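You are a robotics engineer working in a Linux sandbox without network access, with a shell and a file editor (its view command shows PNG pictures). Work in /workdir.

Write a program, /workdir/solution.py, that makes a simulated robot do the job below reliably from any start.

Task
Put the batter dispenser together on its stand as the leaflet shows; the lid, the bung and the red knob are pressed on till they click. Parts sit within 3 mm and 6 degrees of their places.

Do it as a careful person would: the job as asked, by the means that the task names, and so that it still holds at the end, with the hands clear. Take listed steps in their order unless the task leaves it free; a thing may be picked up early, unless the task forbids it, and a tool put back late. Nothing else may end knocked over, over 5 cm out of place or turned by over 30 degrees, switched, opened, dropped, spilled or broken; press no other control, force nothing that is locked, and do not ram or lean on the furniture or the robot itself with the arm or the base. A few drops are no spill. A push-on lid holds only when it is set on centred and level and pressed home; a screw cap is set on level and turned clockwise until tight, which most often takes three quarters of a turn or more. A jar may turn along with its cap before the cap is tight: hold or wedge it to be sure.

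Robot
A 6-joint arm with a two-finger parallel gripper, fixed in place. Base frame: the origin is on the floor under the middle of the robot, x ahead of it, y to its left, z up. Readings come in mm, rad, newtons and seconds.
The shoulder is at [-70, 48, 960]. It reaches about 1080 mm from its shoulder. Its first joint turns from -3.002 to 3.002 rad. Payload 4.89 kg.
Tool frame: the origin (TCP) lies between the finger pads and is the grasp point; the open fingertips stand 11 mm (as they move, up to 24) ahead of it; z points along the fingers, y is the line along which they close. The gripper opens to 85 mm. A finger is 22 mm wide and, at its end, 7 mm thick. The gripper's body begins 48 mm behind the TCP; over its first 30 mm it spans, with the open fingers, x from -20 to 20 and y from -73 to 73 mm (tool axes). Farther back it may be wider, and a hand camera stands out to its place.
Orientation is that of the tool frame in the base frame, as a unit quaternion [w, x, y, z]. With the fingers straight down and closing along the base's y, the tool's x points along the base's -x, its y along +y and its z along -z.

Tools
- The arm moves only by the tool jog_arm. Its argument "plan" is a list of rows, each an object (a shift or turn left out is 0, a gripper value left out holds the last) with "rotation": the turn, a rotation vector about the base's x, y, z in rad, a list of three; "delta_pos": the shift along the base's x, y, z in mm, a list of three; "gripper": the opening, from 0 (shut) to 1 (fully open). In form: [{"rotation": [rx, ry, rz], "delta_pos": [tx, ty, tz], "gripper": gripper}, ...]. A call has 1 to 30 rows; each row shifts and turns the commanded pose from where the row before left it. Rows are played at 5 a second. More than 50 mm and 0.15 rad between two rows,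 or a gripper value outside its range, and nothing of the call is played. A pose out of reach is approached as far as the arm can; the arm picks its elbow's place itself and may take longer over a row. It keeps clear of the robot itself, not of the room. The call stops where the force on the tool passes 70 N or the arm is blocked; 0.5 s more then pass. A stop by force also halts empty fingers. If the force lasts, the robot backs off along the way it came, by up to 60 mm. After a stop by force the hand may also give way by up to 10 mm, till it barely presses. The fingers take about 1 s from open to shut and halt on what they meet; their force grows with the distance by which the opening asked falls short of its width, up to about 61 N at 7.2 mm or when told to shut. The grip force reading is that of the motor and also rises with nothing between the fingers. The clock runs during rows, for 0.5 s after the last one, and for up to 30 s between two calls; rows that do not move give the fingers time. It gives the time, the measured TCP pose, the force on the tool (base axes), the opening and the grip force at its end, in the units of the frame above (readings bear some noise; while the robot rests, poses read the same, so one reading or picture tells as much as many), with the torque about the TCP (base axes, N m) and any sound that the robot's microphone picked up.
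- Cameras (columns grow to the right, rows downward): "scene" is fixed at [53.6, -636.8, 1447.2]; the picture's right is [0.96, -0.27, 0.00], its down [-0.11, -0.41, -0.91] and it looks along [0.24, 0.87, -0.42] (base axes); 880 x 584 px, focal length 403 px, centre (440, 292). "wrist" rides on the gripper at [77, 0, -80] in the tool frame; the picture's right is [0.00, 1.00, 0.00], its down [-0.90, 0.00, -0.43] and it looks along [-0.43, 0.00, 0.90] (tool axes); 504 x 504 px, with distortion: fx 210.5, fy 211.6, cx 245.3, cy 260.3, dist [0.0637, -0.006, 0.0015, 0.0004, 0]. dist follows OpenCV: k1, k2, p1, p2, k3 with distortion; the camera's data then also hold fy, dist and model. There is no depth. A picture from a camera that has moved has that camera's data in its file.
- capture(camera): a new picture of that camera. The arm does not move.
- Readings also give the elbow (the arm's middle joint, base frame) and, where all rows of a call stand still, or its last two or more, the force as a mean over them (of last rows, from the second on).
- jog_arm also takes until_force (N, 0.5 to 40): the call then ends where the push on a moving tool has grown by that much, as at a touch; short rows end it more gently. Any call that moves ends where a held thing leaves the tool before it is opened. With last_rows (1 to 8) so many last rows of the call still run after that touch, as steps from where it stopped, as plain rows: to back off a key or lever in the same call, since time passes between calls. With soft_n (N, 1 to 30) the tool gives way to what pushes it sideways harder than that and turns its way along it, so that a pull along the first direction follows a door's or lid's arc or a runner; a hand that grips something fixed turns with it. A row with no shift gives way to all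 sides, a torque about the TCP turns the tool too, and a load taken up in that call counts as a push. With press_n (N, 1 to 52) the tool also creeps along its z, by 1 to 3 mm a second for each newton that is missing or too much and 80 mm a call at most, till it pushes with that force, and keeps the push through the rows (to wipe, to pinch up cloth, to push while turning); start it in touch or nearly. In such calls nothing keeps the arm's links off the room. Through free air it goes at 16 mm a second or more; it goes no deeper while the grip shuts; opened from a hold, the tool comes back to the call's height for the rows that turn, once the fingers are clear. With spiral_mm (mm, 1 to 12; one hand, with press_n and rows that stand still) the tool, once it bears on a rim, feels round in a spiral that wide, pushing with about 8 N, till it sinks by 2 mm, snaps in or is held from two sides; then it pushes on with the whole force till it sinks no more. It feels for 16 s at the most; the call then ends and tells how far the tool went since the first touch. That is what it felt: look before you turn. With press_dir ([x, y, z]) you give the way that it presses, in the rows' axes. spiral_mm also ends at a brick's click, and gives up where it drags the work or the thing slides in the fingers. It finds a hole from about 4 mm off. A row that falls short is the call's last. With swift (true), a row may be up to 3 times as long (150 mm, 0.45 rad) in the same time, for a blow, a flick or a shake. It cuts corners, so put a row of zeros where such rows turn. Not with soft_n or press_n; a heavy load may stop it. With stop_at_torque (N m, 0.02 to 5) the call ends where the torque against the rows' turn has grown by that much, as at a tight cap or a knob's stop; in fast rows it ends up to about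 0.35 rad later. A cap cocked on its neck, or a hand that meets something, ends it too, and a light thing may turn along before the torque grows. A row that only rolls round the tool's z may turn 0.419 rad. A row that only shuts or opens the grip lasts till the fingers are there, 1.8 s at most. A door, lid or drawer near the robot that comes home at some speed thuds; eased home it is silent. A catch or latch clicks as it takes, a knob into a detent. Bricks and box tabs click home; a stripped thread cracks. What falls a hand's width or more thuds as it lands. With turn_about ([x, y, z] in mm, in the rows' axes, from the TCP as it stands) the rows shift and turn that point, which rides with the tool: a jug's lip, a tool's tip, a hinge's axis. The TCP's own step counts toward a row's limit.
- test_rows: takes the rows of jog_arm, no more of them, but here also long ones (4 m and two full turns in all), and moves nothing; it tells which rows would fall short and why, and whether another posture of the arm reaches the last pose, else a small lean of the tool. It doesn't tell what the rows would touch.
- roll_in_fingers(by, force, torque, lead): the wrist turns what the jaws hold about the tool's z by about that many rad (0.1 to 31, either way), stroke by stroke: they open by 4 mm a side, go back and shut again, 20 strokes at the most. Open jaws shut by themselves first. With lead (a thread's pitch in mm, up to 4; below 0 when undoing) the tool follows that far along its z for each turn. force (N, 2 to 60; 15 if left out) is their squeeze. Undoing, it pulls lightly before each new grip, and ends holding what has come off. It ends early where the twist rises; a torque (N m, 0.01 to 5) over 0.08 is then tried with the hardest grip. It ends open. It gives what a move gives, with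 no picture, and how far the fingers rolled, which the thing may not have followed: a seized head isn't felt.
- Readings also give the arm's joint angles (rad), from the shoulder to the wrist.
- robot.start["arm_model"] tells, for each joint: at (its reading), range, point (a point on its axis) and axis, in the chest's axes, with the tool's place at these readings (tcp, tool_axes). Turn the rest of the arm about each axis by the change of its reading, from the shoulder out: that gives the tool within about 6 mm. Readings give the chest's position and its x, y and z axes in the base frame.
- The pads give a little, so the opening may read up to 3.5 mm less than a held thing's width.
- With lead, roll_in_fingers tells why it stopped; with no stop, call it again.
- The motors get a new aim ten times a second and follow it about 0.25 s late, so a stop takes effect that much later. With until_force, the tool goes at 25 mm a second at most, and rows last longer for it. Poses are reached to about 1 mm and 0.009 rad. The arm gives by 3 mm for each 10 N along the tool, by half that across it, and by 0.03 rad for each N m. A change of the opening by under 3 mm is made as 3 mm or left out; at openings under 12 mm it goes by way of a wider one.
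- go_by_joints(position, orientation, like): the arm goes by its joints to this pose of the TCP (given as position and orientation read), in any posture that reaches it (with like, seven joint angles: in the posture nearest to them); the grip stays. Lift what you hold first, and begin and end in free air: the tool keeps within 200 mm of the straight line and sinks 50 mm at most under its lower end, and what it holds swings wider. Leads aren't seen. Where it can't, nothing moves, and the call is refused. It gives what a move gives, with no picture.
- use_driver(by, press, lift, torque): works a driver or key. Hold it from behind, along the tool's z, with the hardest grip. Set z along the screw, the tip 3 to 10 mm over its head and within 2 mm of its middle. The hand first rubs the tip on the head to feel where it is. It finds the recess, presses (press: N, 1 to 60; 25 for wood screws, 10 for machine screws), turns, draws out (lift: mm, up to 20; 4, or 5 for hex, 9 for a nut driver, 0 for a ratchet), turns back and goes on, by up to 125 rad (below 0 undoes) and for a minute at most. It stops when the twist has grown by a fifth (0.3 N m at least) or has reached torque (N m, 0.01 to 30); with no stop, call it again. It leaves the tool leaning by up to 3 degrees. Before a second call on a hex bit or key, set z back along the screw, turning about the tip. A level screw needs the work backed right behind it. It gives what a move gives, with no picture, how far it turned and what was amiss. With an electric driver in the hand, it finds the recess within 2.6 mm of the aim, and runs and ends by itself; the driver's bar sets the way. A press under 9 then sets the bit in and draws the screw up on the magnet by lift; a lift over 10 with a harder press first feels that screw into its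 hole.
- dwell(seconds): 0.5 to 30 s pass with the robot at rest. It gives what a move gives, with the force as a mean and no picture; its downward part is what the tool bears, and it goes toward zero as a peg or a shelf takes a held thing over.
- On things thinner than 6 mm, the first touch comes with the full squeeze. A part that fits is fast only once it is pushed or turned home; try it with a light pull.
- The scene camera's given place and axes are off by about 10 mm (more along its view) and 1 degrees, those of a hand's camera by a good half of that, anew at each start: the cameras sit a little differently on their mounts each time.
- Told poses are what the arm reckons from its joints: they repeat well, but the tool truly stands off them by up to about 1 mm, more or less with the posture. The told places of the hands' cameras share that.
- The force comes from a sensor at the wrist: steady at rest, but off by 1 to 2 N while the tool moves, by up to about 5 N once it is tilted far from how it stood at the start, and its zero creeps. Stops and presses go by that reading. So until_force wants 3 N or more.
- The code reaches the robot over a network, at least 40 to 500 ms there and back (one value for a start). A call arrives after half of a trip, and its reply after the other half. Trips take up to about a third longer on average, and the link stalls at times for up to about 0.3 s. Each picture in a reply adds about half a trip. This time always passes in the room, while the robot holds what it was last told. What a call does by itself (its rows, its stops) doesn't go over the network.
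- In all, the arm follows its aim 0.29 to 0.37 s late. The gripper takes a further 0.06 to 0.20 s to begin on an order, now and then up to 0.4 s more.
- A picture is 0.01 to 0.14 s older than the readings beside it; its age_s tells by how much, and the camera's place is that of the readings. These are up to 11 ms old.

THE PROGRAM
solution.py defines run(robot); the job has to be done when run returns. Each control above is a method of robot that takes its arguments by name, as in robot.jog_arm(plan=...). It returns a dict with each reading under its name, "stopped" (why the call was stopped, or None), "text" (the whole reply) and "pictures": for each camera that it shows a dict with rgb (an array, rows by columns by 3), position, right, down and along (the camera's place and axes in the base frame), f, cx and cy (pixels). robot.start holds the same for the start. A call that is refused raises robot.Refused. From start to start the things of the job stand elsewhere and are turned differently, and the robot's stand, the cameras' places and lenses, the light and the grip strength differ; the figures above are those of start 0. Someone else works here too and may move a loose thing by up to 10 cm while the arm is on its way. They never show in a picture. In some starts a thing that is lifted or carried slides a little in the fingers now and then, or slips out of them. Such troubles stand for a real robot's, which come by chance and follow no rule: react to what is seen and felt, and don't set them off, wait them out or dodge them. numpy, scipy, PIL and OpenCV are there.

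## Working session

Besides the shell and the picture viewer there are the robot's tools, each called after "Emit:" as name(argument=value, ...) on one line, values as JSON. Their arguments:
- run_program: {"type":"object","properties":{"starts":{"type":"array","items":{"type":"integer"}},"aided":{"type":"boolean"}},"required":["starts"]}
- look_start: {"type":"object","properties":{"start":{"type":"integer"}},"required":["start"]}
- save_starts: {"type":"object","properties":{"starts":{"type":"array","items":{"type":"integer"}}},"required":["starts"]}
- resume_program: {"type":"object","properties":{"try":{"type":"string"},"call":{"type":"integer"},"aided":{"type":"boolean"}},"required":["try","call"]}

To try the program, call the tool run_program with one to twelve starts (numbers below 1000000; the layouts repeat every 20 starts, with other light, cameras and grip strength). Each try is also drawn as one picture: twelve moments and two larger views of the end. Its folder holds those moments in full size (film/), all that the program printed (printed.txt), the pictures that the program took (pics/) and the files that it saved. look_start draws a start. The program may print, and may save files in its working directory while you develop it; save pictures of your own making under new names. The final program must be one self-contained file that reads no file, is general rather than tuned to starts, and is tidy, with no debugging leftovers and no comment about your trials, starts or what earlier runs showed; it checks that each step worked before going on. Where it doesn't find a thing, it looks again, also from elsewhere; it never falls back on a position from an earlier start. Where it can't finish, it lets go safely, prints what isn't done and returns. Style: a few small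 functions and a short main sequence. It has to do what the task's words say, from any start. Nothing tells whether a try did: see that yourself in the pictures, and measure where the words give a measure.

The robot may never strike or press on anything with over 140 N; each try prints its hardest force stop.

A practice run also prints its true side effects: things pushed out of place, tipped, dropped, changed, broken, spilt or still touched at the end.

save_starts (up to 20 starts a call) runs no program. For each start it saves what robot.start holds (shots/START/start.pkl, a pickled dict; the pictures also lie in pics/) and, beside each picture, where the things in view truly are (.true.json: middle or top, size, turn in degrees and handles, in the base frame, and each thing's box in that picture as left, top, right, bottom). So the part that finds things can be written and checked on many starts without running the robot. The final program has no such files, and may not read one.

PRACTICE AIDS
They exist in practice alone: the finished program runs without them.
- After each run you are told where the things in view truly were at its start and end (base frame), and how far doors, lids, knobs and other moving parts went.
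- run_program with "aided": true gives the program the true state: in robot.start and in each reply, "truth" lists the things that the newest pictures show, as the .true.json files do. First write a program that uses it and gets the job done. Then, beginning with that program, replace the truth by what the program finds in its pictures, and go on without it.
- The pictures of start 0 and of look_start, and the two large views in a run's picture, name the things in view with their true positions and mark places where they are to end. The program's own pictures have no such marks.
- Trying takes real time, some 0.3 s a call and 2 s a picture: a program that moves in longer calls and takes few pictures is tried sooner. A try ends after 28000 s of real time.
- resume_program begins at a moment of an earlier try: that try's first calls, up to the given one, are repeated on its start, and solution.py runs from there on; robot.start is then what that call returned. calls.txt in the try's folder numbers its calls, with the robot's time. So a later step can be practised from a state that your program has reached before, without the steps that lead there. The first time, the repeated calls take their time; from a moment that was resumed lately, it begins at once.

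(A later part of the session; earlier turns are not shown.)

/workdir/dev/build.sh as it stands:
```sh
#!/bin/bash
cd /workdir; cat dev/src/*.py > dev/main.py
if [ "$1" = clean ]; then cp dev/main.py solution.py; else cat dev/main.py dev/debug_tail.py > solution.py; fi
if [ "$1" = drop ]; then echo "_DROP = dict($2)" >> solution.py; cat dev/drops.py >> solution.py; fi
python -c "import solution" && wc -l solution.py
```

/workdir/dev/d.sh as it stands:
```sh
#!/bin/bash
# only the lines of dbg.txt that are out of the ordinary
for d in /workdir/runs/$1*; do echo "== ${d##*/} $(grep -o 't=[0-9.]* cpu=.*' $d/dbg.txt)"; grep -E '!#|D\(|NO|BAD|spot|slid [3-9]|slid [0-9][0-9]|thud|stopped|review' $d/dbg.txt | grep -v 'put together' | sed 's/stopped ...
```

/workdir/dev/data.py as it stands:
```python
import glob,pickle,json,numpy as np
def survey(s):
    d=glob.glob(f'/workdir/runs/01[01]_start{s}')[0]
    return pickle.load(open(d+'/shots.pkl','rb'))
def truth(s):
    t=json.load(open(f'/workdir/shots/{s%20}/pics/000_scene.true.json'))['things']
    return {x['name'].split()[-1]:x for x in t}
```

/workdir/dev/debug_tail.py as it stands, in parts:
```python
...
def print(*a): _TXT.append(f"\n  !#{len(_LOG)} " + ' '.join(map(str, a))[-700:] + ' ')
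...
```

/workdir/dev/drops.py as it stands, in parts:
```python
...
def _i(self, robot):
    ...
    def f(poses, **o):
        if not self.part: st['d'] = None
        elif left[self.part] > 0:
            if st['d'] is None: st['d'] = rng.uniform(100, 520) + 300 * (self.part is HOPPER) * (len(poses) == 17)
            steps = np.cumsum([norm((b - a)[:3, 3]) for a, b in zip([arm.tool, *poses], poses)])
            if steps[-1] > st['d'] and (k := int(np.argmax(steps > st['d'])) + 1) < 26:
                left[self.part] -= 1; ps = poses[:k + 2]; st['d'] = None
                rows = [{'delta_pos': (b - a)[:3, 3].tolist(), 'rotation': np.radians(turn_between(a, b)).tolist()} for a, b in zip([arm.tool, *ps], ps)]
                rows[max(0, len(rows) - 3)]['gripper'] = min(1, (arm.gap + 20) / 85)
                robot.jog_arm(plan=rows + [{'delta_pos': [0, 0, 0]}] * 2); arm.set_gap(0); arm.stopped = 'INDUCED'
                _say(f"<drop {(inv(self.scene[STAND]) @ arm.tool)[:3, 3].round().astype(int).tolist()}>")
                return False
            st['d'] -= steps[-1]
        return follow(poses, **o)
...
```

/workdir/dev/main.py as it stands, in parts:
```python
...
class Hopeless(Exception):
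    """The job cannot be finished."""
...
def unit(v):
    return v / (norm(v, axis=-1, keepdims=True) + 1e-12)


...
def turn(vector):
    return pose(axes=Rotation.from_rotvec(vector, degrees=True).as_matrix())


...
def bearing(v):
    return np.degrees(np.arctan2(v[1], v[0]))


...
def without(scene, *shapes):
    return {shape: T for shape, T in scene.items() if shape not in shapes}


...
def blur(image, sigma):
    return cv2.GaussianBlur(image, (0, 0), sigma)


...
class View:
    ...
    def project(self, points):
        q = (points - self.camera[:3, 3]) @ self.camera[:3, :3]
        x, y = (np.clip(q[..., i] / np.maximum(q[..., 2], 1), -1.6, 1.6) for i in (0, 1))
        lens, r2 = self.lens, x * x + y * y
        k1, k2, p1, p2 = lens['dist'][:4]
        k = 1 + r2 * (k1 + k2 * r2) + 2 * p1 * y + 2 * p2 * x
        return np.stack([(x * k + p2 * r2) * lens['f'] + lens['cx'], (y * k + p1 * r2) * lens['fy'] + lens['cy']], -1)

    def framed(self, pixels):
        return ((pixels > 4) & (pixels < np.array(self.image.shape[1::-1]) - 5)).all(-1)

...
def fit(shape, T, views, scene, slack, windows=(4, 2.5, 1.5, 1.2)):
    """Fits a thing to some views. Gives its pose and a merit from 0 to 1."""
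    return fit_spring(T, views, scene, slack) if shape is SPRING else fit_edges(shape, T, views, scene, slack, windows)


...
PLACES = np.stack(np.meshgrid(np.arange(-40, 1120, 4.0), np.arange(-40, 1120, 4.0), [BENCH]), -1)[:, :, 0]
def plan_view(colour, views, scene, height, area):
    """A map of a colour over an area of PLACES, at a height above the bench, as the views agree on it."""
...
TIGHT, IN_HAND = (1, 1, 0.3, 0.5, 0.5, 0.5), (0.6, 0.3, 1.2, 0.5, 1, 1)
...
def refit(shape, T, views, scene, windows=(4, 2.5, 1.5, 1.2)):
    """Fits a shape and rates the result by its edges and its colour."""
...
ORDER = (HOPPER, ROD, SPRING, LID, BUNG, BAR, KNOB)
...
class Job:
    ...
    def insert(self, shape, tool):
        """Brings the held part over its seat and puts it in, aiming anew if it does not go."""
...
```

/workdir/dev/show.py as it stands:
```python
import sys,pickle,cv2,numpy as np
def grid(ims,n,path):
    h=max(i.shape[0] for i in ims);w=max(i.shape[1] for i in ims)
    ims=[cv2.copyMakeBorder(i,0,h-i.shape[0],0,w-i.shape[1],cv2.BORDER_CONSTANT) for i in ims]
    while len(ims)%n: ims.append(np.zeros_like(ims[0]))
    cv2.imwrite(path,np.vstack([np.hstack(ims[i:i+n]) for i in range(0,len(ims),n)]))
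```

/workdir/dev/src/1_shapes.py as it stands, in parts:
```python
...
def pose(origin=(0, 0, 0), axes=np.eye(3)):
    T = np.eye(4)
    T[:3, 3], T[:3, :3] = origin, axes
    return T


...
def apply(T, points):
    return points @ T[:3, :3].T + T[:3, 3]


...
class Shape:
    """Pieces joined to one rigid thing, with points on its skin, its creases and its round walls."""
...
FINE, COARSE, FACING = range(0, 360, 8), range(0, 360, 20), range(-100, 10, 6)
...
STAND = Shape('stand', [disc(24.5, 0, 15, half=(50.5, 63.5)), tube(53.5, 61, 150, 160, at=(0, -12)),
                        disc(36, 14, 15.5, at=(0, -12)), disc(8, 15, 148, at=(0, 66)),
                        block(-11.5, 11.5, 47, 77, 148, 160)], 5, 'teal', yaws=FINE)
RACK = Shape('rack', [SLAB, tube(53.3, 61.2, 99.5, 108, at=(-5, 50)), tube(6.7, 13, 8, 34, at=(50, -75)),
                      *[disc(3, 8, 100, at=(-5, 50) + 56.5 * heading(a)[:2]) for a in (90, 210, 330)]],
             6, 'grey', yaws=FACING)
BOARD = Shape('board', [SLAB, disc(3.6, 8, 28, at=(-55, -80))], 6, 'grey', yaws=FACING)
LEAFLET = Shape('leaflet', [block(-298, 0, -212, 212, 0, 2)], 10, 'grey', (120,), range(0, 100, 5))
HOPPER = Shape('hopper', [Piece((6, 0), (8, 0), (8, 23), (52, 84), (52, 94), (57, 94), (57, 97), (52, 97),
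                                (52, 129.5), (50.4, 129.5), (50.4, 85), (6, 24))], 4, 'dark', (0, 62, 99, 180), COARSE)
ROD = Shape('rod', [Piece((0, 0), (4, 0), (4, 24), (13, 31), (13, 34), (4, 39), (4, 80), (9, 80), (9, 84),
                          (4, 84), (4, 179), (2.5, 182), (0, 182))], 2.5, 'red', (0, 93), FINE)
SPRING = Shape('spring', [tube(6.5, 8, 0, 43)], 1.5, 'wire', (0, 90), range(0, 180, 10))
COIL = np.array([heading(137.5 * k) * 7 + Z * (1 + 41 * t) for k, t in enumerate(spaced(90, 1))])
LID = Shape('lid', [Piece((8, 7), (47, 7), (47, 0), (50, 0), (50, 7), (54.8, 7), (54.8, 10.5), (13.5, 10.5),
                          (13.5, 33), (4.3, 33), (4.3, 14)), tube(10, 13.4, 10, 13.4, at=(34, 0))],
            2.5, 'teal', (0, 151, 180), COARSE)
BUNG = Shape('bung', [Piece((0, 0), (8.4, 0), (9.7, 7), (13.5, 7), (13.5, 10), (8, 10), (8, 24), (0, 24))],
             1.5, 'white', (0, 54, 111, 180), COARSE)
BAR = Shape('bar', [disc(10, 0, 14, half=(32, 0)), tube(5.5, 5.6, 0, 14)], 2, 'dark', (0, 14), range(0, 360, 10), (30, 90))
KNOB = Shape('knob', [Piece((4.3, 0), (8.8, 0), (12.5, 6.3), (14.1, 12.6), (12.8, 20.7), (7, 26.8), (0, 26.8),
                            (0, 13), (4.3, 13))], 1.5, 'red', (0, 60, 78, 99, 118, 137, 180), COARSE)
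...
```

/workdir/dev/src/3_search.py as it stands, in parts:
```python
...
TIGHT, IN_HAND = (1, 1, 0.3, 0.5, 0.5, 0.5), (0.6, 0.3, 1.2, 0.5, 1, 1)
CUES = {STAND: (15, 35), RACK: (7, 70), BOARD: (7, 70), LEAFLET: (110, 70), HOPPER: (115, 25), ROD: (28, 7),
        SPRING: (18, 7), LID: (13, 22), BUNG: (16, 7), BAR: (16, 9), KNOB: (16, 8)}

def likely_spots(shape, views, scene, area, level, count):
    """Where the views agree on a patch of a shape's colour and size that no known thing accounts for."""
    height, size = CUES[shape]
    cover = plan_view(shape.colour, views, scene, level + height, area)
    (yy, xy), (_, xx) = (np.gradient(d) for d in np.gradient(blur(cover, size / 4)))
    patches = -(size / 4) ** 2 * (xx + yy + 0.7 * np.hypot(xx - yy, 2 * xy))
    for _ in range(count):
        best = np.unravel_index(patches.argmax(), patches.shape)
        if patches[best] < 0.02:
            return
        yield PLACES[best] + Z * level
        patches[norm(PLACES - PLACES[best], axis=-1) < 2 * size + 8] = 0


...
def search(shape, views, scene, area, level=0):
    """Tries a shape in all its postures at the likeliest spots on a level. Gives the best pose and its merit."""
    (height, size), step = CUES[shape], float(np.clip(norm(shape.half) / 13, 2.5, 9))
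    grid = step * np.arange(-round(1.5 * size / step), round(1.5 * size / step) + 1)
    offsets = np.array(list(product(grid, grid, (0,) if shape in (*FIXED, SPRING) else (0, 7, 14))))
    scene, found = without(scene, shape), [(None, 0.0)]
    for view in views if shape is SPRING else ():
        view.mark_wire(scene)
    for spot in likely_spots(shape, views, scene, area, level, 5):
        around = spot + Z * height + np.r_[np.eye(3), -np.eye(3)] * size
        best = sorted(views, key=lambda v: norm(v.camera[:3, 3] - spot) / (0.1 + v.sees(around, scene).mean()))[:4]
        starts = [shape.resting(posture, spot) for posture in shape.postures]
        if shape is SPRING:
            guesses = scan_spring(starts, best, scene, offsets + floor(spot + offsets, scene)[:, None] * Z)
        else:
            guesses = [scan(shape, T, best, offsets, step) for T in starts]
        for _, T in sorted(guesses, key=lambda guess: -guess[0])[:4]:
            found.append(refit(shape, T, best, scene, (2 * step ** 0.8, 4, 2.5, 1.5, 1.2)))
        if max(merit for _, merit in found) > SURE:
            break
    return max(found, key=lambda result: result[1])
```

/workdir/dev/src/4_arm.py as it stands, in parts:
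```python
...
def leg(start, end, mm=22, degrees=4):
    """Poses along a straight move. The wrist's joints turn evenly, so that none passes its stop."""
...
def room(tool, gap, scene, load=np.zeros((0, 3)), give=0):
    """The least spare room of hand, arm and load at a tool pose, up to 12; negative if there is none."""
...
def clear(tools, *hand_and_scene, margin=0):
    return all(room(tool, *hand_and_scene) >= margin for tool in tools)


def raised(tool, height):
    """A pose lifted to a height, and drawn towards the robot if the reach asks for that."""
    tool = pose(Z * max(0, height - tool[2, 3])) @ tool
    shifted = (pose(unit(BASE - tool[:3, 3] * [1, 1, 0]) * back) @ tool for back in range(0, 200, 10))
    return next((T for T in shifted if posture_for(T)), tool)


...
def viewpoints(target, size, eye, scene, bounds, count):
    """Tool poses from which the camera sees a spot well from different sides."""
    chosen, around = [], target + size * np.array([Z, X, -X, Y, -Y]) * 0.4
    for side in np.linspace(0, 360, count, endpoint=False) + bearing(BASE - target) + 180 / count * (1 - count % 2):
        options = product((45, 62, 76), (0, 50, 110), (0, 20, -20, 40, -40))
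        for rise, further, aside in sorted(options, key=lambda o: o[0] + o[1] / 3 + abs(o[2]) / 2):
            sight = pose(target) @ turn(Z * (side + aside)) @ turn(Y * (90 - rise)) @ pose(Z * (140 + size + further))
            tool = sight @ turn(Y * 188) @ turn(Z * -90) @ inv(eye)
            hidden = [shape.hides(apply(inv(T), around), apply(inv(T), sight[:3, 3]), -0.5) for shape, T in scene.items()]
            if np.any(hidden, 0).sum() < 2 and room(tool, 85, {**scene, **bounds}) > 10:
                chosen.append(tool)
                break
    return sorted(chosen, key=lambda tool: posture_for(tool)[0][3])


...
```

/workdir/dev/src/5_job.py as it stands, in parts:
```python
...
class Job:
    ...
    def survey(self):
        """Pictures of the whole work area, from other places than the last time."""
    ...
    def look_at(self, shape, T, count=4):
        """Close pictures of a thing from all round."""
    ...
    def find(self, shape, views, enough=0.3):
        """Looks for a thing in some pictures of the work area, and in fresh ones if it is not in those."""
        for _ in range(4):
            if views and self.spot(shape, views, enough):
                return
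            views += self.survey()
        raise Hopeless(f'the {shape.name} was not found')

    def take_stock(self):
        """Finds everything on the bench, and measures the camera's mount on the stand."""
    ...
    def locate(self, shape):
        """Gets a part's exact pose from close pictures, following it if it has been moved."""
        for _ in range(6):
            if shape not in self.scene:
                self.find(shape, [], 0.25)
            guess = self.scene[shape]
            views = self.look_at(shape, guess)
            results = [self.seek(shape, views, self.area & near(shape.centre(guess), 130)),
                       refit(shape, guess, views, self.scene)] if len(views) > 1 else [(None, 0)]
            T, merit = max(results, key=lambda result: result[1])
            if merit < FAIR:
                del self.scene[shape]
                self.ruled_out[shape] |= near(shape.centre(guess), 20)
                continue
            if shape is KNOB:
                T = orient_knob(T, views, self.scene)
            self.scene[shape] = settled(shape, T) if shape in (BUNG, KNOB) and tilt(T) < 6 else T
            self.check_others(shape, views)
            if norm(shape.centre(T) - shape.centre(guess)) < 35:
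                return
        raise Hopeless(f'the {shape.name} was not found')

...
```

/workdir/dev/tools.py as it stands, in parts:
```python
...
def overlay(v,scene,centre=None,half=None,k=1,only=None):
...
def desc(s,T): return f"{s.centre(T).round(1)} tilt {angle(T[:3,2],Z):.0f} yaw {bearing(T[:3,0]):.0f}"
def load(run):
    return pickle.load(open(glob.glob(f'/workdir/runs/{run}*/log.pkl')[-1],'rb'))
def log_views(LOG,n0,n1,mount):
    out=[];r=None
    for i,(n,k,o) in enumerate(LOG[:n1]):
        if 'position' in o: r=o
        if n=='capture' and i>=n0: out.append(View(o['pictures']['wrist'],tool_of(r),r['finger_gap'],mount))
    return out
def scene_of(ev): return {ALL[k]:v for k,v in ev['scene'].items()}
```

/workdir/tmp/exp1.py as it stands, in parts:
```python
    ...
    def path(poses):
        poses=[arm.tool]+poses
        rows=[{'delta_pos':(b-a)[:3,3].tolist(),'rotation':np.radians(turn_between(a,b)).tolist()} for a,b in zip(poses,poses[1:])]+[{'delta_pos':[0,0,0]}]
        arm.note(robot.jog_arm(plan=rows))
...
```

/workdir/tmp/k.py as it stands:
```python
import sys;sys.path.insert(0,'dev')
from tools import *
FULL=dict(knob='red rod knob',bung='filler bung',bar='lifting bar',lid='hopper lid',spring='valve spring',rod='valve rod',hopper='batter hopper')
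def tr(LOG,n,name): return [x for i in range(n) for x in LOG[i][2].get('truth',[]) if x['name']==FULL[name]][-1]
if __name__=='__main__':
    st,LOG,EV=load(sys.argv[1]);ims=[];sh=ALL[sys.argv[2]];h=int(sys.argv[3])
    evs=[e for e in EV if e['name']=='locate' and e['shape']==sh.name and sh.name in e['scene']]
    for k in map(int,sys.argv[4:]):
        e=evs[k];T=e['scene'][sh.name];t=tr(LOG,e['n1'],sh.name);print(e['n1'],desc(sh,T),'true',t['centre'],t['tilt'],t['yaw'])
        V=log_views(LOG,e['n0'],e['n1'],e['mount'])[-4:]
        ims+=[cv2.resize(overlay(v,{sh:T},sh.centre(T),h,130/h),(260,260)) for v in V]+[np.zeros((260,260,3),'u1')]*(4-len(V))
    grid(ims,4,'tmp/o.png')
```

Emit:
run_program(starts=[103,106,112,115], aided=true)

```text
start 103: the program ran to its end; ended at 591 s after 252 calls; force stops 0; side effects: none; picture: runs/024_start103/film.png
truly, at the start (base frame, mm): dispenser stand middle [581.0, 535.0, 815.0], turned 121.0 degrees; batter hopper middle [429.0, 711.0, 814.0], turned -42.0 degrees; valve rod middle [387.0, 581.0, 834.0], turned -42.0 degrees; valve spring middle [619.0, 266.0, 764.0], turned -5.0 degrees; lifting bar middle [379.0, 642.0, 750.0], turned -41.0 degrees; hopper lid middle [781.0, 319.0, 759.0], turned 100.0 degrees; filler bung middle [686.0, 250.0, 755.0], turned -49.0 degrees; red rod knob middle [592.0, 334.0, 756.0], turned -76.0 degrees; grey prep board middle [714.0, 347.0, 749.0], turned -49.0 degrees; grey prep board middle [400.0, 671.0, 789.0], turned -42.0 degrees
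truly, at the end (base frame, mm): dispenser stand middle [581.0, 535.0, 815.0], turned 121.0 degrees; batter hopper middle [591.0, 540.0, 866.0], turned -83.0 degrees; valve rod middle [493.0, 541.0, 818.0], turned -52.0 degrees; valve spring middle [619.0, 266.0, 764.0], turned -5.0 degrees; lifting bar middle [379.0, 642.0, 750.0], turned -41.0 degrees; hopper lid middle [781.0, 319.0, 759.0], turned 100.0 degrees; filler bung middle [686.0, 250.0, 755.0], turned -49.0 degrees; red rod knob middle [592.0, 334.0, 756.0], turned -76.0 degrees; grey prep board middle [714.0, 347.0, 749.0], turned -49.0 degrees
!#252 Not in place: rod, spring, lid, bung, bar, knob

start 106: the program ran to its end; ended at 537 s after 230 calls; force stops 0; side effects: none; picture: runs/024_start106/film.png
truly, at the start (base frame, mm): dispenser stand middle [542.0, 515.0, 815.0], turned 140.0 degrees; batter hopper middle [392.0, 668.0, 814.0], turned -48.0 degrees; valve rod middle [335.0, 544.0, 834.0], turned -48.0 degrees; valve spring middle [598.0, 383.0, 764.0], turned 32.0 degrees; lifting bar middle [254.0, 587.0, 750.0], turned 93.0 degrees; hopper lid middle [680.0, 330.0, 759.0], turned 143.0 degrees; filler bung middle [593.0, 175.0, 747.0], turned -20.0 degrees; red rod knob middle [568.0, 258.0, 756.0], turned 67.0 degrees; grey prep board middle [358.0, 631.0, 789.0], turned -48.0 degrees; grey prep board middle [679.0, 325.0, 749.0], turned -45.0 degrees
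truly, at the end (base frame, mm): dispenser stand middle [542.0, 515.0, 815.0], turned 140.0 degrees; batter hopper middle [550.0, 524.0, 866.0], turned -28.0 degrees; valve rod middle [321.0, 465.0, 748.0], turned -43.0 degrees; valve spring middle [598.0, 383.0, 764.0], turned 32.0 degrees; lifting bar middle [257.0, 589.0, 750.0], turned 93.0 degrees; hopper lid middle [680.0, 330.0, 759.0], turned 143.0 degrees; filler bung middle [593.0, 175.0, 747.0], turned -20.0 degrees; red rod knob middle [568.0, 258.0, 756.0], turned 67.0 degrees; grey prep board middle [679.0, 325.0, 749.0], turned -45.0 degrees
!#230 Not in place: rod, spring, lid, bung, bar, knob

start 112: the program ran to its end; ended at 1207 s after 486 calls; force stops 0; side effects: dispenser rod was dropped, not set down; dispenser lid was dropped, not set down; picture: runs/024_start112/film.png
truly, at the start (base frame, mm): dispenser stand middle [489.0, 679.0, 815.0], turned -47.0 degrees; batter hopper middle [333.0, 814.0, 814.0], turned -46.0 degrees; valve rod middle [282.0, 688.0, 834.0], turned -46.0 degrees; valve spring middle [480.0, 464.0, 764.0], turned 124.0 degrees; lifting bar middle [224.0, 658.0, 748.0], turned 163.0 degrees; hopper lid middle [617.0, 530.0, 759.0], turned -25.0 degrees; filler bung middle [642.0, 397.0, 755.0], turned -116.0 degrees; red rod knob middle [541.0, 357.0, 756.0], turned 65.0 degrees; grey prep board middle [301.0, 776.0, 789.0], turned -46.0 degrees
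truly, at the end (base frame, mm): dispenser stand middle [489.0, 679.0, 815.0], turned -47.0 degrees; batter hopper middle [479.0, 672.0, 866.0], turned 89.0 degrees; lifting bar middle [224.0, 659.0, 748.0], turned 164.0 degrees; hopper lid middle [479.0, 672.0, 941.0], turned -47.0 degrees; filler bung middle [478.0, 623.0, 764.0], turned 36.0 degrees; red rod knob middle [541.0, 357.0, 756.0], turned 65.0 degrees; grey prep board middle [301.0, 777.0, 789.0], turned -46.0 degrees; leaflet middle [618.0, 892.0, 868.0], turned -33.0 degrees
!#486 Not in place: bung, bar, knob

start 115: the program ran to its end; ended at 318 s after 136 calls; force stops 0; side effects: dispenser rod on the floor; picture: runs/024_start115/film.png
truly, at the start (base frame, mm): dispenser stand middle [506.0, 629.0, 815.0], turned -50.0 degrees; batter hopper middle [328.0, 797.0, 814.0], turned -33.0 degrees; valve rod middle [306.0, 663.0, 834.0], turned -33.0 degrees; valve spring middle [596.0, 318.0, 764.0], turned -32.0 degrees; lifting bar middle [196.0, 696.0, 750.0], turned 57.0 degrees; hopper lid middle [665.0, 493.0, 759.0], turned 126.0 degrees; filler bung middle [744.0, 391.0, 755.0], turned -177.0 degrees; red rod knob middle [479.0, 311.0, 749.0], turned 116.0 degrees; grey prep board middle [305.0, 753.0, 789.0], turned -33.0 degrees; grey prep board middle [644.0, 429.0, 749.0], turned -44.0 degrees
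truly, at the end (base frame, mm): dispenser stand middle [506.0, 629.0, 815.0], turned -50.0 degrees; batter hopper middle [497.0, 622.0, 866.0], turned 68.0 degrees; valve rod middle [101.0, 609.0, 9.0], turned -107.0 degrees; valve spring middle [596.0, 318.0, 764.0], turned -32.0 degrees; lifting bar middle [197.0, 697.0, 750.0], turned 57.0 degrees; hopper lid middle [665.0, 493.0, 759.0], turned 126.0 degrees; filler bung middle [744.0, 391.0, 755.0], turned -177.0 degrees; red rod knob middle [479.0, 311.0, 749.0], turned 116.0 degrees; grey prep board middle [644.0, 429.0, 749.0], turned -44.0 degrees; beater whisk middle [1022.0, 371.0, 819.0], turned -45.0 degrees; wooden crank knob middle [990.0, 226.0, 753.0], turned -45.0 degrees; whisk rack middle [1047.0, 346.0, 800.0], turned -45.0 degrees; beater whisk middle [1071.0, 322.0, 819.0], turned -45.0 degrees
!#136 Not in place: rod, spring, lid, bung, bar, knob
```

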